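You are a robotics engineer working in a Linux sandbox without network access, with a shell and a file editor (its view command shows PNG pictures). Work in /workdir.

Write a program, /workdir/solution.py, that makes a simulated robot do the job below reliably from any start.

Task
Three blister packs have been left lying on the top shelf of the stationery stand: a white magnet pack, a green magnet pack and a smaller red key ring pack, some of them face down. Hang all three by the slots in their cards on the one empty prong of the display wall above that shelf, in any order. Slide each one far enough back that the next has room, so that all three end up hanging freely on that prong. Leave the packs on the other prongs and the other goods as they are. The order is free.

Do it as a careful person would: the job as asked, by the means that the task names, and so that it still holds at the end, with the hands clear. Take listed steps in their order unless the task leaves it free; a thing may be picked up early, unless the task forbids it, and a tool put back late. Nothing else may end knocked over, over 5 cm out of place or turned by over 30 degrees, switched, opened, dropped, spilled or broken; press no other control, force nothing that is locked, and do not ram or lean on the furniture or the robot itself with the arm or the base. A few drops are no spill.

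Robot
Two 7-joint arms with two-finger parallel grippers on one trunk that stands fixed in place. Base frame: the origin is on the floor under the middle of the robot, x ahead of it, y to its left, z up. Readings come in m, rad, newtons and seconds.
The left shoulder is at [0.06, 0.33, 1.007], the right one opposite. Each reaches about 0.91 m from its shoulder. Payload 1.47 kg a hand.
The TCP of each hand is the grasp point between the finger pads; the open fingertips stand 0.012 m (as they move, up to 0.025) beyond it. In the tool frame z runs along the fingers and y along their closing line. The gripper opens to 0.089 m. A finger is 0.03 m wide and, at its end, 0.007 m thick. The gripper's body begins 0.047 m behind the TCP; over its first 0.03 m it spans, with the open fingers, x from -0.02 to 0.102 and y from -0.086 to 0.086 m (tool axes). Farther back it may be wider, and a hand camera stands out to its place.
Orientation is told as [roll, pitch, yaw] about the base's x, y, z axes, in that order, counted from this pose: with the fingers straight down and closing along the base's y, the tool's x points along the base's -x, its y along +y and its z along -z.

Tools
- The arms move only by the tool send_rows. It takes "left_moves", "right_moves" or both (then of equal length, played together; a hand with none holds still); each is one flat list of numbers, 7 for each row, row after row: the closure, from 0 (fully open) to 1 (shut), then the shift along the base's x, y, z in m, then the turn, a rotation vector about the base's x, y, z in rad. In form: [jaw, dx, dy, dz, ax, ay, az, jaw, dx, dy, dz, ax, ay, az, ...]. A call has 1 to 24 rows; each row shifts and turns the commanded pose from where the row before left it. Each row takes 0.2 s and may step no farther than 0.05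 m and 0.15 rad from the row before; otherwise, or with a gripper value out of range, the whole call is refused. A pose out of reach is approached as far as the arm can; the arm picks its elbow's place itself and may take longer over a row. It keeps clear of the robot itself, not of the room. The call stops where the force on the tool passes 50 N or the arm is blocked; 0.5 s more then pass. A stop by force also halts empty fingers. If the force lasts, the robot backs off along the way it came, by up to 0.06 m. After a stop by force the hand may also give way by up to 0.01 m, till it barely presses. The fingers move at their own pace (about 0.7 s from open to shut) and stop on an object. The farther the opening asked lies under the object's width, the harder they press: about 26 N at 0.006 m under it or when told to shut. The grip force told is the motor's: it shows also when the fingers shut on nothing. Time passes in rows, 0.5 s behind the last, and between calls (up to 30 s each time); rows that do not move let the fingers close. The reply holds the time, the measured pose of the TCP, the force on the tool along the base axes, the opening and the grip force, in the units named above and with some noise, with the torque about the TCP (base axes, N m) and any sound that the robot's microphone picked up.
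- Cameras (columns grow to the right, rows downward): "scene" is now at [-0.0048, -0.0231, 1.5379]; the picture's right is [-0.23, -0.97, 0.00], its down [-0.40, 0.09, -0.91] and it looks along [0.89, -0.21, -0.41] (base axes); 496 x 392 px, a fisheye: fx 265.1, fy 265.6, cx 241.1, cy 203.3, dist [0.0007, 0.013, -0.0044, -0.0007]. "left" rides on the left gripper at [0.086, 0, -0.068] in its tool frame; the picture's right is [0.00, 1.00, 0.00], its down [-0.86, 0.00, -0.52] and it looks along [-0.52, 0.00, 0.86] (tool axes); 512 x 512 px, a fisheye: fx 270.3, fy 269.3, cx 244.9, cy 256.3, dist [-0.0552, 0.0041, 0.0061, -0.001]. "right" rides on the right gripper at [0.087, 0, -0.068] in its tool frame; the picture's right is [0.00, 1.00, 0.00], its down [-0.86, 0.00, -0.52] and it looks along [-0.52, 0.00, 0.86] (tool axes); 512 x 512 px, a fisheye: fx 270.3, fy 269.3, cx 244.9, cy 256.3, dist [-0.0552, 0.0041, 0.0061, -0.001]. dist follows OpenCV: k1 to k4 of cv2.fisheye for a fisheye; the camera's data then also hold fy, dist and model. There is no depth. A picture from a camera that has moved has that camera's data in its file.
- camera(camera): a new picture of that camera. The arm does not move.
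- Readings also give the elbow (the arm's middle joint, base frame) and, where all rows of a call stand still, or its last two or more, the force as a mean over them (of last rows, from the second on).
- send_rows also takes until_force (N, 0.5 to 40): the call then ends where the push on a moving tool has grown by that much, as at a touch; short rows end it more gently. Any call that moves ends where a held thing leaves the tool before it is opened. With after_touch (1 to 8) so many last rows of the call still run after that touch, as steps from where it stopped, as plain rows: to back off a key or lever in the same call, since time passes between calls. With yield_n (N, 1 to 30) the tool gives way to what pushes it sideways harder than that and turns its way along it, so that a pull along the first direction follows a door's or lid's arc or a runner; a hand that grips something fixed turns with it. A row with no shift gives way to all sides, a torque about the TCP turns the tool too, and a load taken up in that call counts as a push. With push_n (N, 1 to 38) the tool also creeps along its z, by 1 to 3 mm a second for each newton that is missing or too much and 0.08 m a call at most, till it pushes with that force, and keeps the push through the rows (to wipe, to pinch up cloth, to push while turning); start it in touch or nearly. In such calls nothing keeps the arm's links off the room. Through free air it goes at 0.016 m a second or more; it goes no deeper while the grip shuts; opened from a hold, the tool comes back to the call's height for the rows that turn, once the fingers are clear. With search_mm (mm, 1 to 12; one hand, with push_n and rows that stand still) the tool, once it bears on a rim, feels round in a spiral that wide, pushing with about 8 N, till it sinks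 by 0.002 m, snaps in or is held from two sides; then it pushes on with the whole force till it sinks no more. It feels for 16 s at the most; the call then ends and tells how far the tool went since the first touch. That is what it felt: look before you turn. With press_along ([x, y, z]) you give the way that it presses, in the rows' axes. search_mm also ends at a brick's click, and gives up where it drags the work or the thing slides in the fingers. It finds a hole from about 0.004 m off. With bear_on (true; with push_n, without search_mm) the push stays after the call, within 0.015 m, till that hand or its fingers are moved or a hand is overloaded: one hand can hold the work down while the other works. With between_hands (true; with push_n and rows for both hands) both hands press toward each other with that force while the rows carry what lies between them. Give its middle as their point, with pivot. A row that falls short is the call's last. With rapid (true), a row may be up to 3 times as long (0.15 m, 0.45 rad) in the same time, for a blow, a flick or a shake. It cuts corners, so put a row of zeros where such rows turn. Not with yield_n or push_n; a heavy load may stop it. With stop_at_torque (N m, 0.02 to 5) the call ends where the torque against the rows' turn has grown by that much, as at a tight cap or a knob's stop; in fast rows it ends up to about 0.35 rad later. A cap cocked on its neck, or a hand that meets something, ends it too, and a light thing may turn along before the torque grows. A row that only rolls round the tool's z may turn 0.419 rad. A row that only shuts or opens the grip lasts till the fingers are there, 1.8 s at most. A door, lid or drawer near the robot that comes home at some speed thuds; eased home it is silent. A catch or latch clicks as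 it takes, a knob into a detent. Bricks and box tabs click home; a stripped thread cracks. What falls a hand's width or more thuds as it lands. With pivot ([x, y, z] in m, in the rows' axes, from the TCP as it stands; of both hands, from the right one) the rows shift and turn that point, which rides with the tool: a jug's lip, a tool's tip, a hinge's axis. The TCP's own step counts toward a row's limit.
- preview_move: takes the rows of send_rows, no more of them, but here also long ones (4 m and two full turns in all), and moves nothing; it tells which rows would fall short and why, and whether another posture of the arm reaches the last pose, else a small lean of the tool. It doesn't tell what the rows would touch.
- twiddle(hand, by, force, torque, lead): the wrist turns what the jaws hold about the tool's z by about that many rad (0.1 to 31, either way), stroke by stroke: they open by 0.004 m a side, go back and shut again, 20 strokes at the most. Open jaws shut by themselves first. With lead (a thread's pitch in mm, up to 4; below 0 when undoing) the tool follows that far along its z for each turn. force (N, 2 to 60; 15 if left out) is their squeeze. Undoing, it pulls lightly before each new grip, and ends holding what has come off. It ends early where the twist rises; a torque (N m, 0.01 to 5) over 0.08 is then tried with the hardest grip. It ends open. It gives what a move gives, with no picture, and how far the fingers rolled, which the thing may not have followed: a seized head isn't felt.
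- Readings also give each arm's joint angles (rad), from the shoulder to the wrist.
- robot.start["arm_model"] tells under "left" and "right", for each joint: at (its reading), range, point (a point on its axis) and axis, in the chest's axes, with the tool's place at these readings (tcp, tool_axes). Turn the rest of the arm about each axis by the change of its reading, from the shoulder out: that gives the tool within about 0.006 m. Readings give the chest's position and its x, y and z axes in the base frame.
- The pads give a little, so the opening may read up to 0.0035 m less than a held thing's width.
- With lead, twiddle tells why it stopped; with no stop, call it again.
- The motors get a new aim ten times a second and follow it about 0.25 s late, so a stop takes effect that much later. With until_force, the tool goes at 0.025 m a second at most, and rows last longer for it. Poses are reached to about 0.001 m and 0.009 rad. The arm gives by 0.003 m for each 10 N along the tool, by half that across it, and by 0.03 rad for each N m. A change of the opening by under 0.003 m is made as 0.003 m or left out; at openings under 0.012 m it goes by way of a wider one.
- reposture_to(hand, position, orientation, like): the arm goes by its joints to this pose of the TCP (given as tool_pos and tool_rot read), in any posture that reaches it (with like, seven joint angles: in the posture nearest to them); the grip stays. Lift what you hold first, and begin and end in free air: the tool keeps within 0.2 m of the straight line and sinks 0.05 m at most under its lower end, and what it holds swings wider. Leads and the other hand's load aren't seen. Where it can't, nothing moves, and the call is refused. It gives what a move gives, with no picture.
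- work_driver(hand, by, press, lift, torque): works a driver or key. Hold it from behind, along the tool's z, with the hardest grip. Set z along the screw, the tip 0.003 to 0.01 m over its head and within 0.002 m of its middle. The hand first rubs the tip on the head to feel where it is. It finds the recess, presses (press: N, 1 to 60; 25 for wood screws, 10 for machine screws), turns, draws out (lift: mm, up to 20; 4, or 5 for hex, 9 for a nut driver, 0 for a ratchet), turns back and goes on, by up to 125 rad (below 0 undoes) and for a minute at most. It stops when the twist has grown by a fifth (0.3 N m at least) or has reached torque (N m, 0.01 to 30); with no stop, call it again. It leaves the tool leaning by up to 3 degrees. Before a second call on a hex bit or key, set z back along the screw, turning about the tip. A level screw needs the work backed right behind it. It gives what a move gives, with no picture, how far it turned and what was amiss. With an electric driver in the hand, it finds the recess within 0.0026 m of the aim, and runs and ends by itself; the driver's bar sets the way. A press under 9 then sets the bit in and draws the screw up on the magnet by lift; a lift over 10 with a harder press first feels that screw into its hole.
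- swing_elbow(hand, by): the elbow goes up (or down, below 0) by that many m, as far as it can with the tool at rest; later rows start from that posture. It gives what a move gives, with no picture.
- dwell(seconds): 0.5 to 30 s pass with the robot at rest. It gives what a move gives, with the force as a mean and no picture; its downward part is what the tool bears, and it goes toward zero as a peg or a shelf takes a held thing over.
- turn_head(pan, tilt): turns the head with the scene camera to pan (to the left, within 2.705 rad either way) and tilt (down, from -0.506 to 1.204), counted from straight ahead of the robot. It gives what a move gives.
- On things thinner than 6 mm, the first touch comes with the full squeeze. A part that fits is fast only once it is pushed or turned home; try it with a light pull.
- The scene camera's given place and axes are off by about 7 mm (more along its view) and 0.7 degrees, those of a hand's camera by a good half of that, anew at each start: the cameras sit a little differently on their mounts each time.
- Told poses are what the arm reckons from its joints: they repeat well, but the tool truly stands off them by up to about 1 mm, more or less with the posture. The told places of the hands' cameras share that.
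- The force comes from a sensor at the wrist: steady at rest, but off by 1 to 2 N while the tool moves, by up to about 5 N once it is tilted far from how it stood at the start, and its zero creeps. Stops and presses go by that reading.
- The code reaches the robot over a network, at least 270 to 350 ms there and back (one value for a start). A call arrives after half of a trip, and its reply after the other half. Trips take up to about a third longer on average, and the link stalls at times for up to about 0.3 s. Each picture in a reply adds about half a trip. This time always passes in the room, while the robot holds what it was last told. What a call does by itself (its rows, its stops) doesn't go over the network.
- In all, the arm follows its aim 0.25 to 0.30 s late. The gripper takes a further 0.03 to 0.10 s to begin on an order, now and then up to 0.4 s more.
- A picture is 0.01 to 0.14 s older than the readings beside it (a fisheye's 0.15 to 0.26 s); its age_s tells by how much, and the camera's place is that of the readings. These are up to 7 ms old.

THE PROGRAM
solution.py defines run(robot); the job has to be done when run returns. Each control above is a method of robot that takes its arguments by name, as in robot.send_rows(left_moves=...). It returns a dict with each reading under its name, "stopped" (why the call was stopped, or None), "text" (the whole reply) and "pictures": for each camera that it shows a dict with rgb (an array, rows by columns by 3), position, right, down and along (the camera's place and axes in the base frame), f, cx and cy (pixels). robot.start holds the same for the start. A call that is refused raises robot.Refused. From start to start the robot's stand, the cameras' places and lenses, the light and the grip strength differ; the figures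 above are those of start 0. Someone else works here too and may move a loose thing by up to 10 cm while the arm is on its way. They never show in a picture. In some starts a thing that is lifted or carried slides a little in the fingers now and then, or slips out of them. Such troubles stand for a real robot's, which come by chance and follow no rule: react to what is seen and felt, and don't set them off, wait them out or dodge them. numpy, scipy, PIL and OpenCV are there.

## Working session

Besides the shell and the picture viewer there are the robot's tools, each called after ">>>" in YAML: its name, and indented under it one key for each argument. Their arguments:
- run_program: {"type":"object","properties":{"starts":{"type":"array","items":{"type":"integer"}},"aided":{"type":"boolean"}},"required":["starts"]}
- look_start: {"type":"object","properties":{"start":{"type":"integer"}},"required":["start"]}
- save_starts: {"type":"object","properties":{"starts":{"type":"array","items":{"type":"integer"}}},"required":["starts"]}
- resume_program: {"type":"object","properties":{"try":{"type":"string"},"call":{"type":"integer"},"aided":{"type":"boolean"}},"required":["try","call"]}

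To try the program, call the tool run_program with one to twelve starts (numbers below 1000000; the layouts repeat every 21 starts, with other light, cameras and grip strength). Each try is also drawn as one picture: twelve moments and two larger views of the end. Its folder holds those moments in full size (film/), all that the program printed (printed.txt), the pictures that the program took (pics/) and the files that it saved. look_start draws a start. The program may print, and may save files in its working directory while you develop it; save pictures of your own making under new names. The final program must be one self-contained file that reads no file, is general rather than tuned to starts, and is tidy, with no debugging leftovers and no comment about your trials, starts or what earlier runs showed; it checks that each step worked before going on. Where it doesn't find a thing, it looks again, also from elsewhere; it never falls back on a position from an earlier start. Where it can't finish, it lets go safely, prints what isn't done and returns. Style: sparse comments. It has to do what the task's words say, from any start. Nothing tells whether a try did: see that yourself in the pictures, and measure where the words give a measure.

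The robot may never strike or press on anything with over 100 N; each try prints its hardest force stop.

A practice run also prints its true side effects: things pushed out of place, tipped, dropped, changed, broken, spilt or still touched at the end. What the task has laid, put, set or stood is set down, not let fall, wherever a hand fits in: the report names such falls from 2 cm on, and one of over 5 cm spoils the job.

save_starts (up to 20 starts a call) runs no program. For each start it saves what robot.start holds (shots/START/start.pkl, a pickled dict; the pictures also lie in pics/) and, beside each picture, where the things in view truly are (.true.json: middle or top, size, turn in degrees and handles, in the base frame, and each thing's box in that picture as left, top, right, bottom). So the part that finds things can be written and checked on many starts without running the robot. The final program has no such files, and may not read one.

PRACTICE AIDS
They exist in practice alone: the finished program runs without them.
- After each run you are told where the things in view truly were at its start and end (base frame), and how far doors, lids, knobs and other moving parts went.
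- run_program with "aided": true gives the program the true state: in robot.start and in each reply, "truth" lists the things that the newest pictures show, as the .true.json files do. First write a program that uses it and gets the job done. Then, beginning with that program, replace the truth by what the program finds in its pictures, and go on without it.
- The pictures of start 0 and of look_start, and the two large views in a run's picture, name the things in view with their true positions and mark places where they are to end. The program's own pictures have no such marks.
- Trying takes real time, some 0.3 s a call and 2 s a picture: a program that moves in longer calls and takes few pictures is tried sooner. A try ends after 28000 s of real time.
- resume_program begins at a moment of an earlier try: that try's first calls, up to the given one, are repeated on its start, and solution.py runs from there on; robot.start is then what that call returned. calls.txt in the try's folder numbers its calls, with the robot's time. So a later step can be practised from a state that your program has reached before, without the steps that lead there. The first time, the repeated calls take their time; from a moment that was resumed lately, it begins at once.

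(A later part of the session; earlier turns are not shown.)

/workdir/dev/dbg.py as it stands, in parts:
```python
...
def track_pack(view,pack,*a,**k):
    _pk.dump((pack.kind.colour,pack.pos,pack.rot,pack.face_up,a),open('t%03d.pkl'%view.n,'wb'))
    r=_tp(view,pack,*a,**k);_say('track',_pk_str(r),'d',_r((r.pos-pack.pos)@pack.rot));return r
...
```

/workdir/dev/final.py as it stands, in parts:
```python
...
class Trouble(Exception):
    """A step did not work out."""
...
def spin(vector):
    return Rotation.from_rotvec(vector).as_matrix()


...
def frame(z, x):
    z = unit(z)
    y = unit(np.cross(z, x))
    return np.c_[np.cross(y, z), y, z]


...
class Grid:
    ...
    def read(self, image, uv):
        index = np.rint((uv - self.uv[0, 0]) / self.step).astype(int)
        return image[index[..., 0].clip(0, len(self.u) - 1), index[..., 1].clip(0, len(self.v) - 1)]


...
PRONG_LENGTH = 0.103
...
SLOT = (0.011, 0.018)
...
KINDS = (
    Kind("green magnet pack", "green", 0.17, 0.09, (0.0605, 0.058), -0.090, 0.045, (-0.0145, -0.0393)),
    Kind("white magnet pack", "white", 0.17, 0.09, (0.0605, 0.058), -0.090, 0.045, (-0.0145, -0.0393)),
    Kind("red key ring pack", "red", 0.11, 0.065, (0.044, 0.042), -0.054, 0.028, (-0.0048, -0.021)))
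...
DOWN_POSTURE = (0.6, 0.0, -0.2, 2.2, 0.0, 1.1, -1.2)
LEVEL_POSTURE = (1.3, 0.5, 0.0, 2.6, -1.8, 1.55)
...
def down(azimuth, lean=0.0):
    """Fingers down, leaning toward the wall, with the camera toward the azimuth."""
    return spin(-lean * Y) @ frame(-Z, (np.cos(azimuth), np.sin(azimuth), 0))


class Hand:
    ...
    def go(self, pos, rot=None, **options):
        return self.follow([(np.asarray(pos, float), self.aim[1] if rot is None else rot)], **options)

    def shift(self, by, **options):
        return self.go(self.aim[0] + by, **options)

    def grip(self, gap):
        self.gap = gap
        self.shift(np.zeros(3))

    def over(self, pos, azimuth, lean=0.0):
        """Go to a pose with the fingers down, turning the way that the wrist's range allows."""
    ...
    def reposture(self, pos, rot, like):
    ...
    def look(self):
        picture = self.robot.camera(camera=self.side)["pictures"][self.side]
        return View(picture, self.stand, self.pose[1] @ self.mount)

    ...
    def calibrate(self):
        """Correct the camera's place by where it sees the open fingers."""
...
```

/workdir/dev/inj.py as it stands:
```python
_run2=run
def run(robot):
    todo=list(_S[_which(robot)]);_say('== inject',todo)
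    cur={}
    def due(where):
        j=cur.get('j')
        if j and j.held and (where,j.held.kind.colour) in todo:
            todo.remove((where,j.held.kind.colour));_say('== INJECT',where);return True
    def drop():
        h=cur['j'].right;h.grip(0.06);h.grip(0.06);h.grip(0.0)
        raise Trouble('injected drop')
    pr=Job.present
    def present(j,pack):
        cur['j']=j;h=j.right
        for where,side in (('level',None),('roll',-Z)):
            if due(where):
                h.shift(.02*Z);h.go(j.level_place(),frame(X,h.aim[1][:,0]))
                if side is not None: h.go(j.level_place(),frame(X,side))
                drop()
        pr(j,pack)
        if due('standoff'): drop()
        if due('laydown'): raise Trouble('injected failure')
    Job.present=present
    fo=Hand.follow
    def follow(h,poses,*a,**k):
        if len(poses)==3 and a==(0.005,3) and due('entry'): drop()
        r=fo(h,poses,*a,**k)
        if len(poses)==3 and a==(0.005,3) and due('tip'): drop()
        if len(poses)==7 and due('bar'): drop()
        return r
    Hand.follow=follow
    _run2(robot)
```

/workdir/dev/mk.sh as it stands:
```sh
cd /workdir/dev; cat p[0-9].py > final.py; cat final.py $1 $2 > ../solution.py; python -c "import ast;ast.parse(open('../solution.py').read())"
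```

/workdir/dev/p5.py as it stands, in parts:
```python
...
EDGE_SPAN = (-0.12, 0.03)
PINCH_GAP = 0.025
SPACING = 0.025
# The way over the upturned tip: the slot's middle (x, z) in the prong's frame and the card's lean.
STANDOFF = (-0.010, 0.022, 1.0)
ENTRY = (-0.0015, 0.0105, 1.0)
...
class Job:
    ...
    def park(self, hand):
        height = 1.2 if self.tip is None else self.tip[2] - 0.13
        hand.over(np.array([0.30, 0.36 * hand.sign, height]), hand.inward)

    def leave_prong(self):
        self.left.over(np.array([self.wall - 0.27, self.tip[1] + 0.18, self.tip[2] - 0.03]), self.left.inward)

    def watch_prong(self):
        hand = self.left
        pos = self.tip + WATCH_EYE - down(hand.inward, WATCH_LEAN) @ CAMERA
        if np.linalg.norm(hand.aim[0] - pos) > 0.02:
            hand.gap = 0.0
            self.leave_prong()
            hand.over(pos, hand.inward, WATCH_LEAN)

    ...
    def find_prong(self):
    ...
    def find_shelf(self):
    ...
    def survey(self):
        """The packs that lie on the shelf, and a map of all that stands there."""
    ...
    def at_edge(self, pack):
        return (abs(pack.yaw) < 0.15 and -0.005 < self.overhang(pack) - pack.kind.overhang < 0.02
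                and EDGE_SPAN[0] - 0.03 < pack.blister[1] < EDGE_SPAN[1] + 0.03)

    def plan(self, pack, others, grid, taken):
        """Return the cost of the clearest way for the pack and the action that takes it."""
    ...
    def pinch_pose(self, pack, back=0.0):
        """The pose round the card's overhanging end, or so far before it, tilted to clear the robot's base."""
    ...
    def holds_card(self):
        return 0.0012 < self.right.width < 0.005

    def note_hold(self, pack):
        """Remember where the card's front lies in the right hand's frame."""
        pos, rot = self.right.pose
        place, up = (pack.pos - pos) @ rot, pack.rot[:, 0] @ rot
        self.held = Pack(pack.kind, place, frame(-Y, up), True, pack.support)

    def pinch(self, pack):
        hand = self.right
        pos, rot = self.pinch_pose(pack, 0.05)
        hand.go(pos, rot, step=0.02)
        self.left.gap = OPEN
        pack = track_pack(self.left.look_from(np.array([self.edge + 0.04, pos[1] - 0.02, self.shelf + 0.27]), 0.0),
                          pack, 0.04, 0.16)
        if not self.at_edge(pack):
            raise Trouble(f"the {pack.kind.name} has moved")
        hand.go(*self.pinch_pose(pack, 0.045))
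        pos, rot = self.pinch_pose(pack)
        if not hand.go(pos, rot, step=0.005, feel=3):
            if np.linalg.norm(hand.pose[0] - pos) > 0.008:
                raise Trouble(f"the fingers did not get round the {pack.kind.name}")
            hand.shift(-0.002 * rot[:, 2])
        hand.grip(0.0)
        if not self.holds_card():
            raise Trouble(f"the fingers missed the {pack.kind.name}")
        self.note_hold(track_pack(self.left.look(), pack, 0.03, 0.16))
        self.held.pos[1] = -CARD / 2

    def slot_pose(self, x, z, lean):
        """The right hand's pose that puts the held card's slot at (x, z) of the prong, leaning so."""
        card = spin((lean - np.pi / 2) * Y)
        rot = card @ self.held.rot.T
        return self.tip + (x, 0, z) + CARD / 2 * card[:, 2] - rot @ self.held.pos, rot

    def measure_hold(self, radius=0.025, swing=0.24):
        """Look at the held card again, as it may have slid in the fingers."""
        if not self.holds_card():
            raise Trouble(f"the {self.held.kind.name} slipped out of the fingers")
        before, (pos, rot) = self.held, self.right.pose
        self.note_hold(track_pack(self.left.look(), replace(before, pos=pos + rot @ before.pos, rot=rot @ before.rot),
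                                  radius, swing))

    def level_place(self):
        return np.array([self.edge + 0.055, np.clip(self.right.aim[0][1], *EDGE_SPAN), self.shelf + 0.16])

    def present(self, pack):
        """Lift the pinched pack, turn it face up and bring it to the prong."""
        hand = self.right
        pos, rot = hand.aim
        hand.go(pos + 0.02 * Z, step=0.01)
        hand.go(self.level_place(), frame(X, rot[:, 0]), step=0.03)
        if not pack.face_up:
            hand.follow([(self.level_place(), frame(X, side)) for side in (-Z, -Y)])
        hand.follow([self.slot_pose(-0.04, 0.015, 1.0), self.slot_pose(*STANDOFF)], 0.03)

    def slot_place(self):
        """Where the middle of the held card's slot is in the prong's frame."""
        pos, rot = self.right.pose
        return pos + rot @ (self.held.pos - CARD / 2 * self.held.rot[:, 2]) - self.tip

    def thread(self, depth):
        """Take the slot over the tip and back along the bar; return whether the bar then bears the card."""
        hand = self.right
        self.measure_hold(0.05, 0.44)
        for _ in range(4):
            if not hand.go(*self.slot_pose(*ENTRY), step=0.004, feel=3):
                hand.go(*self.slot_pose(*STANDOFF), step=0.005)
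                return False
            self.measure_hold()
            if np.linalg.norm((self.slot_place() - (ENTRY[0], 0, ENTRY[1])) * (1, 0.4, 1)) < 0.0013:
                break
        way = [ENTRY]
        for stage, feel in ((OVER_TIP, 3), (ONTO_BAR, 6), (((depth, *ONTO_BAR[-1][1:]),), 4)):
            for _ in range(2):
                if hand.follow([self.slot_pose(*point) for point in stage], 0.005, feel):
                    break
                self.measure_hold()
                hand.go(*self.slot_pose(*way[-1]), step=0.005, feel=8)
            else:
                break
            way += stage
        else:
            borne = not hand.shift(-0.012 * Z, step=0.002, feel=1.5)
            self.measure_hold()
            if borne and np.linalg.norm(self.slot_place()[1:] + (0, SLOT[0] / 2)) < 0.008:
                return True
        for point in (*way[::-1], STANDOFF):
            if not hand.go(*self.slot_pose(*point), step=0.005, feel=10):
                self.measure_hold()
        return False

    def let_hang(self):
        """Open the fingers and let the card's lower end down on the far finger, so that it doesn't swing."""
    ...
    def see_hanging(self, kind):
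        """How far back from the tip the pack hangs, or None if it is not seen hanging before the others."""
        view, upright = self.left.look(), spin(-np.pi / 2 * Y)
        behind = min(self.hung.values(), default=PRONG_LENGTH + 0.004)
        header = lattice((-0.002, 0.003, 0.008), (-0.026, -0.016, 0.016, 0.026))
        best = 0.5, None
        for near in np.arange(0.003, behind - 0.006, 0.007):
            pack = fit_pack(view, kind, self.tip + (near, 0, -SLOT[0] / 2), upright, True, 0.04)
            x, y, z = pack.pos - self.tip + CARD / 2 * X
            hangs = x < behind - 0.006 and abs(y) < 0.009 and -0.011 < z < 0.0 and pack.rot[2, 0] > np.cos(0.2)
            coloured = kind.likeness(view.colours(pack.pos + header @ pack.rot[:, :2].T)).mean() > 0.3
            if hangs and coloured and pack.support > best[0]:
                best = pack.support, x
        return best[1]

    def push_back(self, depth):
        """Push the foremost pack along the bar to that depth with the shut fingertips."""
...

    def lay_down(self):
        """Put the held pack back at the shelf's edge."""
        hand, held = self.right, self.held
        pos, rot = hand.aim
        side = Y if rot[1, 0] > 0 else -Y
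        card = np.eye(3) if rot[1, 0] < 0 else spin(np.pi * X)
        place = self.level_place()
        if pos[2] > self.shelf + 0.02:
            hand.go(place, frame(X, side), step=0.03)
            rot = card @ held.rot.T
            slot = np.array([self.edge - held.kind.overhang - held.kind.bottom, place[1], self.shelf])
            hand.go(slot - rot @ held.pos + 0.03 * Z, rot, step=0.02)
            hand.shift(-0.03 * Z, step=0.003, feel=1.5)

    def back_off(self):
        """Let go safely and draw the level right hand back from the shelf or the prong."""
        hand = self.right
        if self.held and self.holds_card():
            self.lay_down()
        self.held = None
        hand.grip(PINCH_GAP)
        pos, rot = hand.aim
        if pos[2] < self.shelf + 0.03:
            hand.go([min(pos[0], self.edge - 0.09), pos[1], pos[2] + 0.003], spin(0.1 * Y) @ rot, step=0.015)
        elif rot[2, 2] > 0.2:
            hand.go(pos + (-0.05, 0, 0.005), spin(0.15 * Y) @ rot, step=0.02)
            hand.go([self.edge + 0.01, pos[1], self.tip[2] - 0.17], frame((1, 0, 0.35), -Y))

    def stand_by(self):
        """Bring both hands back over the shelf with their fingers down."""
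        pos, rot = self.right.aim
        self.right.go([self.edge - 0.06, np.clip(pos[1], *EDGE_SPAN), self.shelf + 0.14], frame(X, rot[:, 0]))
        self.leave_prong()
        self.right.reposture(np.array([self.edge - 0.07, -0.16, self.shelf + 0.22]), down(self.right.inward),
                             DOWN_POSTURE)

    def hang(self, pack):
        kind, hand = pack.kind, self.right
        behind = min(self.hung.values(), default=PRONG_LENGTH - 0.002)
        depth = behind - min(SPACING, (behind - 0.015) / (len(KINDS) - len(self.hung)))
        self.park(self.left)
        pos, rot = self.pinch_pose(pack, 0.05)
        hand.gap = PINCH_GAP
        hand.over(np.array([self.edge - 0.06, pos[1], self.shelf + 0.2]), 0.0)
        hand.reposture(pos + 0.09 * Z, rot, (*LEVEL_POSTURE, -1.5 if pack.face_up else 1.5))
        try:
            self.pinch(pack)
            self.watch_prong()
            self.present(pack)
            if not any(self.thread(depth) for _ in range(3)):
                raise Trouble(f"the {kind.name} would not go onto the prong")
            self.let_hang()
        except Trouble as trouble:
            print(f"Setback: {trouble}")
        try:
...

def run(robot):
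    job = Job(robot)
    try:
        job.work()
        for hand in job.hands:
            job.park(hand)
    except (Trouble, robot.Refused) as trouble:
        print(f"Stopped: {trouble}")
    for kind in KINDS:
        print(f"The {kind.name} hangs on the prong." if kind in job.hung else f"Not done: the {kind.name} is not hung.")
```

```bash
cd /workdir/dev; python - <<'E'
s=open('p5.py').read()
a=s.index("    def measure_hold");b=s.index("    def level_place")
s=s[:a]+'''    def measure_hold(self, radius=0.025, swing=0.24, needed=False):
        """Look at the held card again, as it may have slid in the fingers."""
        if not self.holds_card():
            raise Trouble(f"the {self.held.kind.name} slipped out of the fingers")
        pos, rot = self.right.pose
        expected = replace(self.held, pos=pos + rot @ self.held.pos, rot=rot @ self.held.rot)
        try:
            self.note_hold(track_pack(self.left.look(), expected, radius, swing))
        except Trouble:
            if needed:
                raise

'''+s[b:]
s=s.replace("self.slot_pose(-0.04, 0.015, 1.0), self.slot_pose(*STANDOFF)","self.slot_pose(*CLEAR), self.slot_pose(*STANDOFF)")
s=s.replace("STANDOFF = (","CLEAR = (-0.04, 0.015, 1.0)\nSTANDOFF = (")
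s=s.replace('''    def thread(self, depth):''','''    def on_bar(self):
        x, y, z = self.slot_place()
        return x > 0.004 and abs(y) < 0.008 and -0.011 < z < 0.003

    def thread(self, depth):''')
s=s.replace("self.measure_hold(0.05, 0.44)","self.measure_hold(0.05, 0.44, needed=True)")
s=s.replace('''                hand.go(*self.slot_pose(*STANDOFF), step=0.005)
                return False
            self.measure_hold()''','''                hand.go(*self.slot_pose(*STANDOFF), step=0.005, feel=10)
                return False
            self.measure_hold(needed=True)''')
s=s.replace("if borne and np.linalg.norm(self.slot_place()[1:] + (0, SLOT[0] / 2)) < 0.008:","if borne and self.on_bar():")
a=s.index("    def lay_down");b=s.index("def run(robot)")
s=s[:a]+'''    def lay_down(self):
        """Put the held pack back at the shelf's edge."""
        hand, held = self.right, self.held
        if self.slot_place()[2] > -0.05:
            hand.follow([self.slot_pose(*STANDOFF), self.slot_pose(*CLEAR)], 0.01)
        pos, rot = hand.aim
        if pos[2] > self.shelf + 0.02:
            face_up, place = rot[1, 0] < 0, self.level_place()
            hand.go(place, frame(X, -Y if face_up else Y), step=0.03)
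            rot = spin((0 if face_up else np.pi) * X) @ held.rot.T
            slot = np.array([self.edge - held.kind.overhang - held.kind.bottom, place[1], self.shelf])
            hand.go(slot - rot @ held.pos + 0.03 * Z, rot, step=0.02)
            hand.shift(-0.03 * Z, step=0.003, feel=1.5)
        self.held = None

    def let_go(self):
        """Leave a held pack on the bar if that runs through its slot, else on the shelf."""
        if self.held and self.holds_card():
            self.let_hang() if self.on_bar() else self.lay_down()

    def back_off(self):
        """Draw the level right hand back from the shelf or the prong."""
        hand, self.held = self.right, None
        hand.grip(PINCH_GAP)
        pos, rot = hand.aim
        if pos[2] < self.shelf + 0.03:
            hand.go([min(pos[0], self.edge - 0.09), pos[1], pos[2] + 0.003], spin(0.1 * Y) @ rot, step=0.015)
        elif rot[2, 2] > 0.2:
            hand.go(pos + (-0.05, 0, 0.005), spin(0.15 * Y) @ rot, step=0.02)
            hand.go([self.edge + 0.01, pos[1], self.tip[2] - 0.17], frame((1, 0, 0.35), -Y))

    def stand_by(self):
        """Bring both hands back over the shelf with their fingers down."""
        hand = self.right
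        pos, rot = hand.aim
        if rot[2, 2] > -0.5:
            hand.go([self.edge - 0.06, np.clip(pos[1], *EDGE_SPAN), self.shelf + 0.14], frame(X, rot[:, 0]))
        self.leave_prong()
        hand.reposture(np.array([self.edge - 0.07, -0.16, self.shelf + 0.22]), down(hand.inward), DOWN_POSTURE)

    def carry_to_prong(self, pack, depth):
        self.pinch(pack)
        self.watch_prong()
        self.present(pack)
        if not any(self.thread(depth) or self.on_bar() for _ in range(3)):
            raise Trouble(f"the {pack.kind.name} would not go onto the prong")

    def check_hanging(self, kind, depth):
        self.watch_prong()
        found = self.see_hanging(kind)
        if found is not None and found < depth - 0.008:
            self.push_back(depth)
            found = self.see_hanging(kind)
        if found is None:
            raise Trouble(f"the {kind.name} is not seen hanging")
        self.hung[kind] = found

    def hang(self, pack):
        behind = min(self.hung.values(), default=PRONG_LENGTH - 0.002)
        depth = max(behind - min(SPACING, (behind - 0.015) / (len(KINDS) - len(self.hung))), 0.012)
        self.attempt(self.carry_to_prong, pack, depth)
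        if not self.attempt(self.let_go):
            self.attempt(self.let_go)
        self.attempt(self.back_off)
        try:
            self.check_hanging(pack.kind, depth)
        finally:
            self.stand_by()

    # ------------------------------------------------------------ the whole of it

    def attempt(self, step, *args):
        try:
            step(*args)
            return True
        except (Trouble, self.robot.Refused) as trouble:
            print(f"Setback: {trouble}")
            return False

    def advance(self, kind, bring):
        pack = bring()
        if pack and self.at_edge(pack):
            self.hang(pack)
        elif not pack and self.setbacks[kind] % 3 == 2:
            self.setbacks[kind] += 1

    def work(self):
        for hand in self.hands:
            hand.calibrate()
        self.park(self.right)
        self.find_prong()
        self.leave_prong()
        self.find_shelf()
        for _ in range(24):
            packs, grid, taken = self.survey()
            if not packs:
                return
            for pack in packs:
                self.hung.pop(pack.kind, None)
            plans = [(*self.plan(pack, [other for other in packs if other is not pack], grid, taken), pack.kind)
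                     for pack in packs]
            _, bring, kind = min(plans, key=lambda plan: plan[0] + 0.5 * self.setbacks[plan[2]])
            if not self.attempt(self.advance, kind, bring):
                self.setbacks[kind] += 1


'''+s[b:]
s=s.replace('''        pos, rot = self.pinch_pose(pack, 0.05)
        hand.go(pos, rot, step=0.02)
''','''        self.park(self.left)
        pos, rot = self.pinch_pose(pack, 0.05)
        hand.gap = PINCH_GAP
        hand.over(np.array([self.edge - 0.06, pos[1], self.shelf + 0.2]), 0.0)
        hand.reposture(pos + 0.09 * Z, rot, (*LEVEL_POSTURE, -1.5 if pack.face_up else 1.5))
        hand.go(pos, rot, step=0.02)
''')
s=s.replace("for near in np.arange(0.003, behind - 0.006, 0.007):","for near in np.arange(0.003, behind, 0.007):").replace("hangs = x < behind - 0.006 and","hangs = x < behind and")
s=s.replace("behind = min(self.hung.values(), default=PRONG_LENGTH + 0.004)","behind = min(self.hung.values(), default=PRONG_LENGTH)")
a=s.index("def run(robot)")
s=s[:a]+'''def run(robot):
    job = Job(robot)
    job.attempt(job.work)
    for hand in job.hands:
        job.attempt(job.park, hand)
    for kind in KINDS:
        print(f"The {kind.name} hangs on the prong." if kind in job.hung else f"Not done: the {kind.name} is not hung.")
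'''
open('p5.py','w').write(s)
s=open('inj.py').read()
s=s.replace("h=cur['j'].right;h.grip(0.06);h.grip(0.06);h.grip(0.0)","h=cur['j'].right;h.grip(0.014);p,R=h.aim;h.shift(-.06*R[:,2],step=.05);h.grip(0.0)")
s=s.replace("if due('laydown'): raise","if due('laydown'): raise")
s=s.replace("        r=fo(h,poses,*a,**k)\n","        if len(poses)==3 and a==(0.005,3) and due('fail_entry'): raise Trouble('injected')\n        r=fo(h,poses,*a,**k)\n        if len(poses)==7 and due('fail_bar'): raise Trouble('injected')\n")
open('inj.py','w').write(s)
E
cat > sc.py <<'E'
_S={0:[('standoff','green'),('bar','white')],1:[('entry','red'),('fail_bar','green')],2:[('standoff','white'),('fail_bar','red')],3:[('bar','green'),('bar','red')],4:[('fail_entry','green'),('tip','red')],6:[('standoff','red'),('fail_bar','white')],7:[('entry','white'),('entry','green')],8:[('tip','white'),('standoff','green')]}
E
cat ident.py sc.py inj.py > x3.py; sh mk.sh dbg.py x3.py
```

```text
(no output)
```

>>> run_program:
  starts: [0,1,2,3,4,6,7,8]

```text
start 0: the program ran to its end; ended at 392 s after 208 calls; force stops 0; side effects: none; picture: runs/020_start0/film.png
truly, at the start (base frame, m): magnet pack middle [0.56, 0.23, 0.785], turned 180.0 degrees; empty shop hook top [0.67, 0.0, 1.24], turned -90.0 degrees; magnet pack middle [0.53, -0.108, 0.785], turned 180.0 degrees; key ring pack middle [0.53, -0.268, 0.785], turned 180.0 degrees; twine pack middle [0.649, 0.162, 1.402], turned -90.0 degrees; padlock pack middle [0.649, 0.0, 1.402], turned -90.0 degrees; eraser pack middle [0.649, -0.163, 1.402], turned -90.0 degrees; binder clip pack middle [0.649, 0.162, 1.162], turned -90.0 degrees; padlock pack middle [0.679, 0.0, 1.402], turned -90.0 degrees; key tag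 pack middle [0.649, -0.163, 1.162], turned -90.0 degrees; binder clip pack middle [0.679, 0.162, 1.162], turned -90.0 degrees; twine pack middle [0.648, -0.325, 1.402], turned -90.0 degrees; eraser pack middle [0.649, 0.325, 1.402], turned -90.0 degrees; binder clip pack middle [0.648, -0.325, 1.162], turned -90.0 degrees; key tag pack middle [0.649, 0.325, 1.162], turned -90.0 degrees
truly, at the end (base frame, m): magnet pack middle [0.656, -0.001, 1.162], turned -90.0 degrees; empty shop hook top [0.67, 0.0, 1.24], turned -90.0 degrees; magnet pack middle [0.703, -0.001, 1.162], turned -91.0 degrees; key ring pack middle [0.68, -0.001, 1.192], turned -90.0 degrees; sticky notes middle [0.474, -0.396, 0.805], turned -87.0 degrees; key tag pack middle [0.649, 0.325, 1.162], turned -90.0 degrees; binder clip pack middle [0.648, -0.325, 1.162], turned -90.0 degrees; sticky notes middle [0.475, 0.363, 0.795], turned -93.0 degrees; sticky notes middle [0.474, -0.396, 0.795], turned -87.0 degrees; sticky notes middle [0.474, 0.267, 0.805], turned -86.0 degrees; sticky notes middle [0.475, 0.363, 0.785], turned -93.0 degrees; sticky notes middle [0.474, -0.396, 0.785], turned -87.0 degrees; sticky notes middle [0.474, 0.267, 0.795], turned -86.0 degrees; sticky notes middle [0.475, 0.459, 0.795], turned -93.0 degrees; magnet pack middle [0.649, 0.487, 1.162], turned -90.0 degrees; magnet pack middle [0.648, -0.488, 1.162], turned -90.0 degrees
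Setback: the green magnet pack is not where it should be
Setback: injected drop
Setback: injected drop
The green magnet pack hangs on the prong.
The white magnet pack hangs on the prong.
The red key ring pack hangs on the prong.

start 1: the program ran to its end; ended at 396 s after 199 calls; force stops 0; side effects: none; picture: runs/020_start1/film.png
truly, at the start (base frame, m): magnet pack middle [0.56, 0.28, 0.785], turned 180.0 degrees; empty shop hook top [0.67, 0.05, 1.24], turned -90.0 degrees; magnet pack middle [0.53, -0.058, 0.785], turned 180.0 degrees; key ring pack middle [0.53, -0.218, 0.785], turned 180.0 degrees; eraser pack middle [0.649, -0.113, 1.402], turned -90.0 degrees; padlock pack middle [0.649, 0.05, 1.402], turned -90.0 degrees; key tag pack middle [0.649, -0.113, 1.162], turned -90.0 degrees; twine pack middle [0.648, -0.275, 1.402], turned -90.0 degrees; binder clip pack middle [0.649, 0.212, 1.162], turned -90.0 degrees; binder clip pack middle [0.648, -0.275, 1.162], turned -90.0 degrees; binder clip pack middle [0.679, 0.212, 1.162], turned -90.0 degrees; binder clip pack middle [0.678, -0.275, 1.162], turned -90.0 degrees; eraser pack middle [0.649, 0.375, 1.402], turned -90.0 degrees
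truly, at the end (base frame, m): magnet pack middle [0.654, 0.049, 1.162], turned -90.0 degrees; empty shop hook top [0.67, 0.05, 1.24], turned -90.0 degrees; magnet pack middle [0.692, 0.05, 1.162], turned -90.0 degrees; key ring pack middle [0.681, 0.049, 1.192], turned -90.0 degrees; sticky notes middle [0.474, -0.346, 0.805], turned -87.0 degrees; key tag pack middle [0.649, 0.375, 1.162], turned -90.0 degrees; sticky notes middle [0.474, 0.317, 0.805], turned -86.0 degrees; magnet pack middle [0.648, -0.438, 1.162], turned -90.0 degrees; sticky notes middle [0.474, -0.346, 0.795], turned -87.0 degrees; binder clip pack middle [0.648, -0.275, 1.162], turned -90.0 degrees; sticky notes middle [0.474, 0.317, 0.795], turned -86.0 degrees; sticky notes middle [0.475, 0.413, 0.795], turned -93.0 degrees; sticky notes middle [0.474, -0.346, 0.785], turned -87.0 degrees; sticky notes middle [0.474, 0.317, 0.785], turned -86.0 degrees; sticky notes middle [0.475, 0.413, 0.785], turned -93.0 degrees; binder clip pack middle [0.649, 0.212, 1.162], turned -90.0 degrees
Setback: injected
Setback: injected drop
The green magnet pack hangs on the prong.
The white magnet pack hangs on the prong.
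The red key ring pack hangs on the prong.

start 2: the program ran to its end; ended at 381 s after 197 calls; force stops 0; side effects: none; picture: runs/020_start2/film.png
truly, at the start (base frame, m): magnet pack middle [0.61, 0.23, 0.785], turned 180.0 degrees; empty shop hook top [0.72, 0.0, 1.24], turned -90.0 degrees; magnet pack middle [0.58, -0.108, 0.785], turned 180.0 degrees; key ring pack middle [0.58, -0.268, 0.785], turned 180.0 degrees; padlock pack middle [0.699, 0.0, 1.402], turned -90.0 degrees; eraser pack middle [0.699, -0.163, 1.402], turned -90.0 degrees; binder clip pack middle [0.699, 0.162, 1.162], turned -90.0 degrees; key tag pack middle [0.699, -0.163, 1.162], turned -90.0 degrees
truly, at the end (base frame, m): magnet pack middle [0.714, 0.0, 1.162], turned -89.0 degrees; empty shop hook top [0.72, 0.0, 1.24], turned -90.0 degrees; magnet pack middle [0.754, -0.001, 1.162], turned -87.0 degrees; sticky notes middle [0.524, -0.396, 0.805], turned -87.0 degrees; sticky notes middle [0.525, 0.363, 0.795], turned -93.0 degrees; sticky notes middle [0.524, -0.396, 0.795], turned -87.0 degrees; sticky notes middle [0.524, 0.267, 0.805], turned -86.0 degrees; sticky notes middle [0.525, 0.363, 0.785], turned -93.0 degrees; sticky notes middle [0.524, -0.396, 0.785], turned -87.0 degrees; sticky notes middle [0.524, 0.267, 0.795], turned -86.0 degrees; sticky notes middle [0.525, 0.459, 0.795], turned -93.0 degrees; key tag pack middle [0.699, 0.325, 1.162], turned -90.0 degrees; binder clip pack middle [0.698, -0.325, 1.162], turned -90.0 degrees; sticky notes middle [0.524, 0.267, 0.785], turned -86.0 degrees; sticky notes middle [0.525, 0.459, 0.785], turned -93.0 degrees; magnet pack middle [0.699, 0.487, 1.162], turned -90.0 degrees
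Setback: injected
Setback: injected drop
The green magnet pack hangs on the prong.
The white magnet pack hangs on the prong.
The red key ring pack hangs on the prong.

start 3: the program ran to its end; ended at 435 s after 229 calls; force stops 0; side effects: none; picture: runs/020_start3/film.png
truly, at the start (base frame, m): magnet pack middle [0.56, 0.231, 0.785], turned -180.0 degrees; empty shop hook top [0.67, 0.0, 1.24], turned -90.0 degrees; magnet pack middle [0.53, -0.108, 0.785], turned -180.0 degrees; key ring pack middle [0.53, -0.268, 0.785], turned -180.0 degrees; twine pack middle [0.649, 0.162, 1.402], turned -90.0 degrees; padlock pack middle [0.649, 0.0, 1.402], turned -90.0 degrees; eraser pack middle [0.649, -0.162, 1.402], turned -90.0 degrees; binder clip pack middle [0.649, 0.162, 1.162], turned -90.0 degrees; key tag pack middle [0.649, -0.162, 1.162], turned -90.0 degrees; binder clip pack middle [0.679, 0.162, 1.162], turned -90.0 degrees; twine pack middle [0.649, -0.325, 1.402], turned -90.0 degrees; eraser pack middle [0.649, 0.325, 1.402], turned -90.0 degrees; binder clip pack middle [0.649, -0.325, 1.162], turned -90.0 degrees; key tag pack middle [0.649, 0.325, 1.162], turned -90.0 degrees
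truly, at the end (base frame, m): magnet pack middle [0.638, 0.001, 1.162], turned -91.0 degrees; empty shop hook top [0.67, 0.0, 1.24], turned -90.0 degrees; magnet pack middle [0.692, -0.001, 1.162], turned -90.0 degrees; key ring pack middle [0.667, 0.0, 1.192], turned -90.0 degrees; key tag pack middle [0.649, 0.325, 1.162], turned -90.0 degrees; sticky notes middle [0.474, -0.396, 0.805], turned -87.0 degrees; binder clip pack middle [0.649, -0.325, 1.162], turned -90.0 degrees; sticky notes middle [0.475, 0.363, 0.795], turned -93.0 degrees; sticky notes middle [0.474, 0.267, 0.805], turned -86.0 degrees; sticky notes middle [0.474, -0.396, 0.795], turned -87.0 degrees; sticky notes middle [0.475, 0.363, 0.785], turned -93.0 degrees; sticky notes middle [0.474, 0.267, 0.795], turned -86.0 degrees; sticky notes middle [0.474, -0.396, 0.785], turned -87.0 degrees; sticky notes middle [0.474, 0.459, 0.795], turned -93.0 degrees; magnet pack middle [0.649, 0.488, 1.162], turned -90.0 degrees; magnet pack middle [0.649, -0.488, 1.162], turned -90.0 degrees
Setback: injected drop
Setback: the red key ring pack is not where it should be
Setback: injected drop
The green magnet pack hangs on the prong.
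The white magnet pack hangs on the prong.
The red key ring pack hangs on the prong.

start 4: the program ran to its end; ended at 501 s after 262 calls; force stops 0; side effects: none; picture: runs/020_start4/film.png
truly, at the start (base frame, m): magnet pack middle [0.56, 0.28, 0.785], turned 180.0 degrees; empty shop hook top [0.67, 0.05, 1.24], turned -90.0 degrees; magnet pack middle [0.53, -0.058, 0.785], turned 180.0 degrees; key ring pack middle [0.53, -0.218, 0.785], turned 180.0 degrees; eraser pack middle [0.649, -0.113, 1.402], turned -90.0 degrees; padlock pack middle [0.649, 0.05, 1.402], turned -90.0 degrees; twine pack middle [0.649, 0.212, 1.402], turned -90.0 degrees; key tag pack middle [0.649, -0.113, 1.162], turned -90.0 degrees; twine pack middle [0.648, -0.275, 1.402], turned -90.0 degrees; binder clip pack middle [0.649, 0.212, 1.162], turned -90.0 degrees; padlock pack middle [0.679, 0.05, 1.402], turned -90.0 degrees; binder clip pack middle [0.648, -0.275, 1.162], turned -90.0 degrees; binder clip pack middle [0.679, 0.212, 1.162], turned -90.0 degrees; eraser pack middle [0.649, 0.375, 1.402], turned -90.0 degrees; binder clip pack middle [0.678, -0.275, 1.162], turned -90.0 degrees
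truly, at the end (base frame, m): magnet pack middle [0.644, 0.051, 1.162], turned -90.0 degrees; empty shop hook top [0.67, 0.05, 1.24], turned -90.0 degrees; magnet pack middle [0.69, 0.051, 1.162], turned -89.0 degrees; key ring pack middle [0.671, 0.049, 1.192], turned -89.0 degrees; sticky notes middle [0.474, -0.346, 0.805], turned -87.0 degrees; key tag pack middle [0.649, 0.375, 1.162], turned -90.0 degrees; sticky notes middle [0.474, 0.317, 0.805], turned -86.0 degrees; sticky notes middle [0.474, -0.346, 0.795], turned -87.0 degrees; magnet pack middle [0.648, -0.438, 1.162], turned -90.0 degrees; sticky notes middle [0.474, 0.317, 0.795], turned -86.0 degrees; binder clip pack middle [0.648, -0.275, 1.162], turned -90.0 degrees; sticky notes middle [0.475, 0.413, 0.795], turned -93.0 degrees; sticky notes middle [0.474, -0.346, 0.785], turned -87.0 degrees; sticky notes middle [0.474, 0.317, 0.785], turned -86.0 degrees; sticky notes middle [0.475, 0.413, 0.785], turned -93.0 degrees; binder clip pack middle [0.649, 0.212, 1.162], turned -90.0 degrees
Setback: the green magnet pack has moved
Setback: the green magnet pack is not seen hanging
Setback: injected
Setback: the green magnet pack is not seen hanging
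Setback: injected drop
The green magnet pack hangs on the prong.
The white magnet pack hangs on the prong.
The red key ring pack hangs on the prong.

start 6: the program ran to its end; ended at 544 s after 294 calls; force stops 0; side effects: none; picture: runs/020_start6/film.png
truly, at the start (base frame, m): magnet pack middle [0.56, 0.28, 0.785], turned 180.0 degrees; empty shop hook top [0.67, 0.05, 1.24], turned -90.0 degrees; magnet pack middle [0.53, -0.058, 0.785], turned 180.0 degrees; key ring pack middle [0.53, -0.218, 0.785], turned 180.0 degrees; eraser pack middle [0.649, -0.113, 1.402], turned -90.0 degrees; padlock pack middle [0.649, 0.05, 1.402], turned -90.0 degrees; key tag pack middle [0.649, -0.113, 1.162], turned -90.0 degrees; binder clip pack middle [0.649, 0.212, 1.162], turned -90.0 degrees; twine pack middle [0.648, -0.275, 1.402], turned -90.0 degrees; binder clip pack middle [0.648, -0.275, 1.162], turned -90.0 degrees; binder clip pack middle [0.679, 0.212, 1.162], turned -90.0 degrees; binder clip pack middle [0.678, -0.275, 1.162], turned -90.0 degrees; eraser pack middle [0.649, 0.375, 1.402], turned -90.0 degrees
truly, at the end (base frame, m): magnet pack middle [0.645, 0.049, 1.162], turned -90.0 degrees; empty shop hook top [0.67, 0.05, 1.24], turned -90.0 degrees; magnet pack middle [0.69, 0.049, 1.162], turned -90.0 degrees; key ring pack middle [0.668, 0.049, 1.192], turned -90.0 degrees; sticky notes middle [0.474, -0.346, 0.805], turned -87.0 degrees; key tag pack middle [0.649, 0.375, 1.162], turned -90.0 degrees; sticky notes middle [0.474, 0.317, 0.805], turned -86.0 degrees; magnet pack middle [0.648, -0.438, 1.162], turned -90.0 degrees; sticky notes middle [0.474, -0.346, 0.795], turned -87.0 degrees; binder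 clip pack middle [0.648, -0.275, 1.162], turned -90.0 degrees; sticky notes middle [0.474, 0.317, 0.795], turned -86.0 degrees; sticky notes middle [0.475, 0.413, 0.795], turned -93.0 degrees; sticky notes middle [0.474, -0.346, 0.785], turned -87.0 degrees; sticky notes middle [0.474, 0.317, 0.785], turned -86.0 degrees; sticky notes middle [0.475, 0.413, 0.785], turned -93.0 degrees; binder clip pack middle [0.649, 0.212, 1.162], turned -90.0 degrees
Setback: the green magnet pack is not where it should be
Setback: the green magnet pack is not seen hanging
Setback: injected drop
Setback: the red key ring pack is not seen hanging
Setback: injected
The green magnet pack hangs on the prong.
The white magnet pack hangs on the prong.
The red key ring pack hangs on the prong.

start 7: the program ran to its end; ended at 351 s after 190 calls; force stops 0; side effects: none; picture: runs/020_start7/film.png
truly, at the start (base frame, m): magnet pack middle [0.61, 0.23, 0.785], turned 180.0 degrees; empty shop hook top [0.72, 0.0, 1.24], turned -90.0 degrees; magnet pack middle [0.58, -0.108, 0.785], turned 180.0 degrees; key ring pack middle [0.58, -0.268, 0.785], turned 180.0 degrees; twine pack middle [0.699, 0.162, 1.402], turned -90.0 degrees; eraser pack middle [0.699, -0.163, 1.402], turned -90.0 degrees; padlock pack middle [0.699, 0.0, 1.402], turned -90.0 degrees; key tag pack middle [0.699, -0.163, 1.162], turned -90.0 degrees; binder clip pack middle [0.699, 0.162, 1.162], turned -90.0 degrees
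truly, at the end (base frame, m): magnet pack middle [0.73, -0.003, 1.162], turned -89.0 degrees; empty shop hook top [0.72, 0.0, 1.24], turned -90.0 degrees; magnet pack middle [0.767, -0.002, 1.162], turned -89.0 degrees; sticky notes middle [0.524, -0.396, 0.805], turned -87.0 degrees; sticky notes middle [0.525, 0.363, 0.795], turned -93.0 degrees; sticky notes middle [0.524, -0.396, 0.795], turned -87.0 degrees; sticky notes middle [0.524, 0.267, 0.805], turned -86.0 degrees; sticky notes middle [0.525, 0.363, 0.785], turned -93.0 degrees; sticky notes middle [0.524, -0.396, 0.785], turned -87.0 degrees; sticky notes middle [0.524, 0.267, 0.795], turned -86.0 degrees; sticky notes middle [0.525, 0.459, 0.795], turned -93.0 degrees; key tag pack middle [0.699, 0.325, 1.162], turned -90.0 degrees; binder clip pack middle [0.698, -0.325, 1.162], turned -90.0 degrees; sticky notes middle [0.524, 0.267, 0.785], turned -86.0 degrees; sticky notes middle [0.525, 0.459, 0.785], turned -93.0 degrees; magnet pack middle [0.699, 0.487, 1.162], turned -90.0 degrees
Setback: injected drop
Setback: injected drop
The green magnet pack hangs on the prong.
The white magnet pack hangs on the prong.
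The red key ring pack hangs on the prong.

start 8: the program ran to its end; ended at 346 s after 186 calls; force stops 0; side effects: none; picture: runs/020_start8/film.png
truly, at the start (base frame, m): magnet pack middle [0.56, 0.28, 0.785], turned 180.0 degrees; empty shop hook top [0.67, 0.05, 1.24], turned -90.0 degrees; magnet pack middle [0.53, -0.058, 0.785], turned 180.0 degrees; key ring pack middle [0.53, -0.218, 0.785], turned 180.0 degrees; eraser pack middle [0.649, -0.113, 1.402], turned -90.0 degrees; twine pack middle [0.649, 0.212, 1.402], turned -90.0 degrees; key tag pack middle [0.649, -0.113, 1.162], turned -90.0 degrees; padlock pack middle [0.649, 0.05, 1.402], turned -90.0 degrees; twine pack middle [0.648, -0.275, 1.402], turned -90.0 degrees; binder clip pack middle [0.649, 0.212, 1.162], turned -90.0 degrees; padlock pack middle [0.679, 0.05, 1.402], turned -90.0 degrees; binder clip pack middle [0.648, -0.275, 1.162], turned -90.0 degrees; binder clip pack middle [0.679, 0.212, 1.162], turned -90.0 degrees; eraser pack middle [0.649, 0.375, 1.402], turned -90.0 degrees; binder clip pack middle [0.678, -0.275, 1.162], turned -90.0 degrees
truly, at the end (base frame, m): magnet pack middle [0.689, 0.051, 1.162], turned -79.0 degrees; empty shop hook top [0.67, 0.05, 1.24], turned -90.0 degrees; magnet pack middle [0.721, 0.053, 1.162], turned -87.0 degrees; sticky notes middle [0.474, -0.346, 0.805], turned -87.0 degrees; key tag pack middle [0.649, 0.375, 1.162], turned -90.0 degrees; sticky notes middle [0.474, 0.317, 0.805], turned -86.0 degrees; sticky notes middle [0.474, -0.346, 0.795], turned -87.0 degrees; magnet pack middle [0.648, -0.438, 1.162], turned -90.0 degrees; sticky notes middle [0.474, 0.317, 0.795], turned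 -86.0 degrees; binder clip pack middle [0.648, -0.275, 1.162], turned -90.0 degrees; sticky notes middle [0.475, 0.413, 0.795], turned -93.0 degrees; sticky notes middle [0.474, -0.346, 0.785], turned -87.0 degrees; sticky notes middle [0.474, 0.317, 0.785], turned -86.0 degrees; sticky notes middle [0.475, 0.413, 0.785], turned -93.0 degrees; binder clip pack middle [0.649, 0.212, 1.162], turned -90.0 degrees; sticky notes middle [0.475, 0.509, 0.795], turned -93.0 degrees
Setback: injected drop
Setback: injected drop
The green magnet pack hangs on the prong.
The white magnet pack hangs on the prong.
The red key ring pack hangs on the prong.
```

```bash
cd /workdir/dev && cat mk.sh && sh mk.sh && wc final.py ../solution.py && cat p0*.py p1*.py
```

```text
cd /workdir/dev; cat p[0-9].py > final.py; cat final.py $1 $2 > ../solution.py; python -c "import ast;ast.parse(open('../solution.py').read())"
 1069  5784 49023 final.py
 1069  5784 49023 ../solution.py
 2138 11568 98046 total
"""Hang the three loose blister packs on the empty prong of the display wall.

Each pack is slid by its blister till its lower end overhangs the shelf, pinched there by
the right hand, turned face out and threaded over the prong's tip while the left hand's
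camera watches. Lengths are in m, angles in rad, forces in N.
"""
from dataclasses import dataclass, replace

import cv2
import numpy as np
from scipy import ndimage
from scipy.spatial.transform import Rotation

X, Y, Z = np.eye(3)


class Trouble(Exception):
    """A step did not work out."""


# ---------------------------------------------------------------- geometry and pictures

def unit(v):
    return np.asarray(v, float) / np.linalg.norm(v, axis=-1, keepdims=True)


def spin(vector):
    return Rotation.from_rotvec(vector).as_matrix()


def turn_between(a, b):
    return Rotation.from_matrix(b @ a.T).as_rotvec()


def wrap(angle):
    return (angle + np.pi) % (2 * np.pi) - np.pi


def frame(z, x):
    z = unit(z)
    y = unit(np.cross(z, x))
    return np.c_[np.cross(y, z), y, z]


def blur(image, sigma):
    return cv2.GaussianBlur(np.float32(image), (0, 0), sigma)


class Grid:
    """A rectangle of a plane, sampled as an image: rows run along u, columns along v."""

    def __init__(self, origin, axes, u_range, v_range, step):
        self.origin, self.axes, self.step = np.asarray(origin, float), axes, step
        self.u, self.v = np.arange(*u_range, step), np.arange(*v_range, step)
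        self.uv = np.stack(np.meshgrid(self.u, self.v, indexing="ij"), -1)
        self.points = self.place(self.uv)

    def place(self, uv):
        return self.origin + uv @ self.axes[:, :2].T

    def read(self, image, uv):
        index = np.rint((uv - self.uv[0, 0]) / self.step).astype(int)
        return image[index[..., 0].clip(0, len(self.u) - 1), index[..., 1].clip(0, len(self.v) - 1)]


class View:
    """A fisheye picture, balanced so that the white stand reads about (1, 1, 1)."""

    def __init__(self, picture, stand=np.eye(3), shift=0.0):
        self.eye = np.asarray(picture["position"]) @ stand + shift
        self.axes = stand.T @ np.c_[picture["right"], picture["down"], picture["along"]]
        self.focal = np.array([picture["f"], picture["fy"]])
        self.middle = np.array([picture["cx"], picture["cy"]])
        self.dist = picture["dist"]
        rgb = np.float32(picture["rgb"])
        some = rgb[::4, ::4].reshape(-1, 3)
        pale = some[(np.ptp(some, axis=1) < 0.2 * some.max(1)) & (some.min(1) > 40)]
        white = np.median(pale[pale.sum(1) >= np.median(pale.sum(1))], 0) if len(pale) else 200
        self.rgb = np.float32(rgb / white)

    def project(self, points):
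        q = (points - self.eye) @ self.axes
        radius = np.hypot(q[..., 0], q[..., 1]) + 1e-12
        angle = np.arctan2(radius, q[..., 2])
        bent = angle * np.polyval([*self.dist[::-1], 1], np.minimum(angle, 1.4) ** 2)
        return self.middle + self.focal * q[..., :2] * (bent / radius)[..., None]

    def shows(self, points):
        pixels = self.project(points)
        inside = ((pixels > 3) & (pixels < np.array(self.rgb.shape[1::-1]) - 4)).all(-1)
        return inside & (np.linalg.norm(pixels - self.middle, axis=-1) < 0.98 * self.focal[0])

    def sample(self, pixels, image=None):
        maps = np.float32(pixels).reshape(len(pixels), -1, 2)
        found = cv2.remap(self.rgb if image is None else image, maps, None, cv2.INTER_LINEAR,
                          borderMode=cv2.BORDER_REPLICATE)
        return found.reshape(*pixels.shape[:-1], -1)

    def colours(self, points, image=None):
        return self.sample(self.project(points), image)


def find_edges(view, lines, reach, dark_inside):
    """Search across short pieces of the lines (start, end, a point inside) for an edge."""
    middles, tangents, inners, owners = [], [], [], []
    for owner, (start, end, inner) in enumerate(lines):
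        count = int(np.clip(np.linalg.norm(view.project(start) - view.project(end)) / 10, 1, 14))
        for share in (np.arange(count) + 0.5) / count:
            middles.append(start + share * (end - start))
            tangents.append((end - start) / count)
            inners.append(inner)
            owners.append(owner)
    shown = view.shows(np.array(middles))
    middles, tangents, inners, owners = (np.array(a)[shown] for a in (middles, tangents, inners, owners))
    if not shown.any():
        return middles, np.zeros((0, 2)), np.zeros((0, 2)), np.zeros(0), owners
    pixels = view.project(middles)
    along = view.project(middles + tangents / 2) - view.project(middles - tangents / 2)
    out = unit(along[:, ::-1] * [1, -1] + 1e-9)
    inward = view.project(middles + 0.001 * unit(inners - middles)) - pixels
    out *= -np.sign((inward * out).sum(1, keepdims=True) + 1e-12)
    offsets = np.arange(-reach - 2, reach + 2.01, 0.5)
    comb = (pixels[:, None, None] + offsets[:, None, None] * out[:, None, None]
            + np.linspace(-0.35, 0.35, 7)[:, None] * along[:, None, None])
    slope = 2 * ndimage.gaussian_filter1d(view.sample(comb).mean(2), 1.5, axis=1, order=1, mode="nearest")
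    strength = slope.mean(2).clip(0) if dark_inside else np.sqrt((slope ** 2).mean(2))
    peaks = (strength[:, 1:-1] > strength[:, :-2]) & (strength[:, 1:-1] >= strength[:, 2:])
    best = np.argmax(peaks * strength[:, 1:-1] * np.exp(-(offsets[1:-1] / reach) ** 2), 1) + 1
    rows = np.arange(len(best))
    before, peak, after = (strength[rows, best + k] for k in (-1, 0, 1))
    fine = np.clip(0.25 * (after - before) / (2 * peak - before - after + 1e-9), -0.5, 0.5)
    trust = np.clip(peak / 0.012 - 0.5, 0, 1) * peaks[rows, best - 1]
    return middles, out, pixels + out * (offsets[best] + fine)[:, None], trust, owners


def fit_edges(views, model, pos, rot, spread, reaches, dark_inside=False):
    """Move a rigid model onto the edges in the views; return its pose and the share of edge found.

    model(eye) gives the lines seen from eye, both in the model's own frame. spread tells how far
    the first guess may be off along and about the model's axes.
    """
    spread, x = np.asarray(spread, float), np.zeros(6)

    def pose(x):
        return pos + rot @ (x * spread)[:3], rot @ spin((x * spread)[3:])

    def misses(x):
        p, r = pose(x)
        return np.concatenate([((view.project(p + own @ r.T) - target) * out).sum(1)
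                               for view, own, out, target, _ in found])

    for reach in reaches:
        p, r = pose(x)
        found = []
        for view in views:
            lines = p + np.array(model((view.eye - p) @ r)) @ r.T
            points, out, target, trust, _ = find_edges(view, lines, reach, dark_inside)
            found.append((view, (points - p) @ r, out, target, trust))
        trust = np.concatenate([f[-1] for f in found])
        if len(trust) < 4:
            return pos, rot, 0.0
        for _ in range(4):
            miss = misses(x)
            slopes = np.array([(misses(x + 1e-3 * e) - miss) / 1e-3 for e in np.eye(6)]).T
            weights = trust / (1 + (miss / (0.25 * reach)) ** 2) ** 2 / (0.3 * reach) ** 2
            x = x - np.linalg.solve(slopes.T * weights @ slopes + np.eye(6), slopes.T * weights @ miss + x)
    return *pose(x), float(np.mean(trust * (np.abs(misses(x)) < 1.3)))
```

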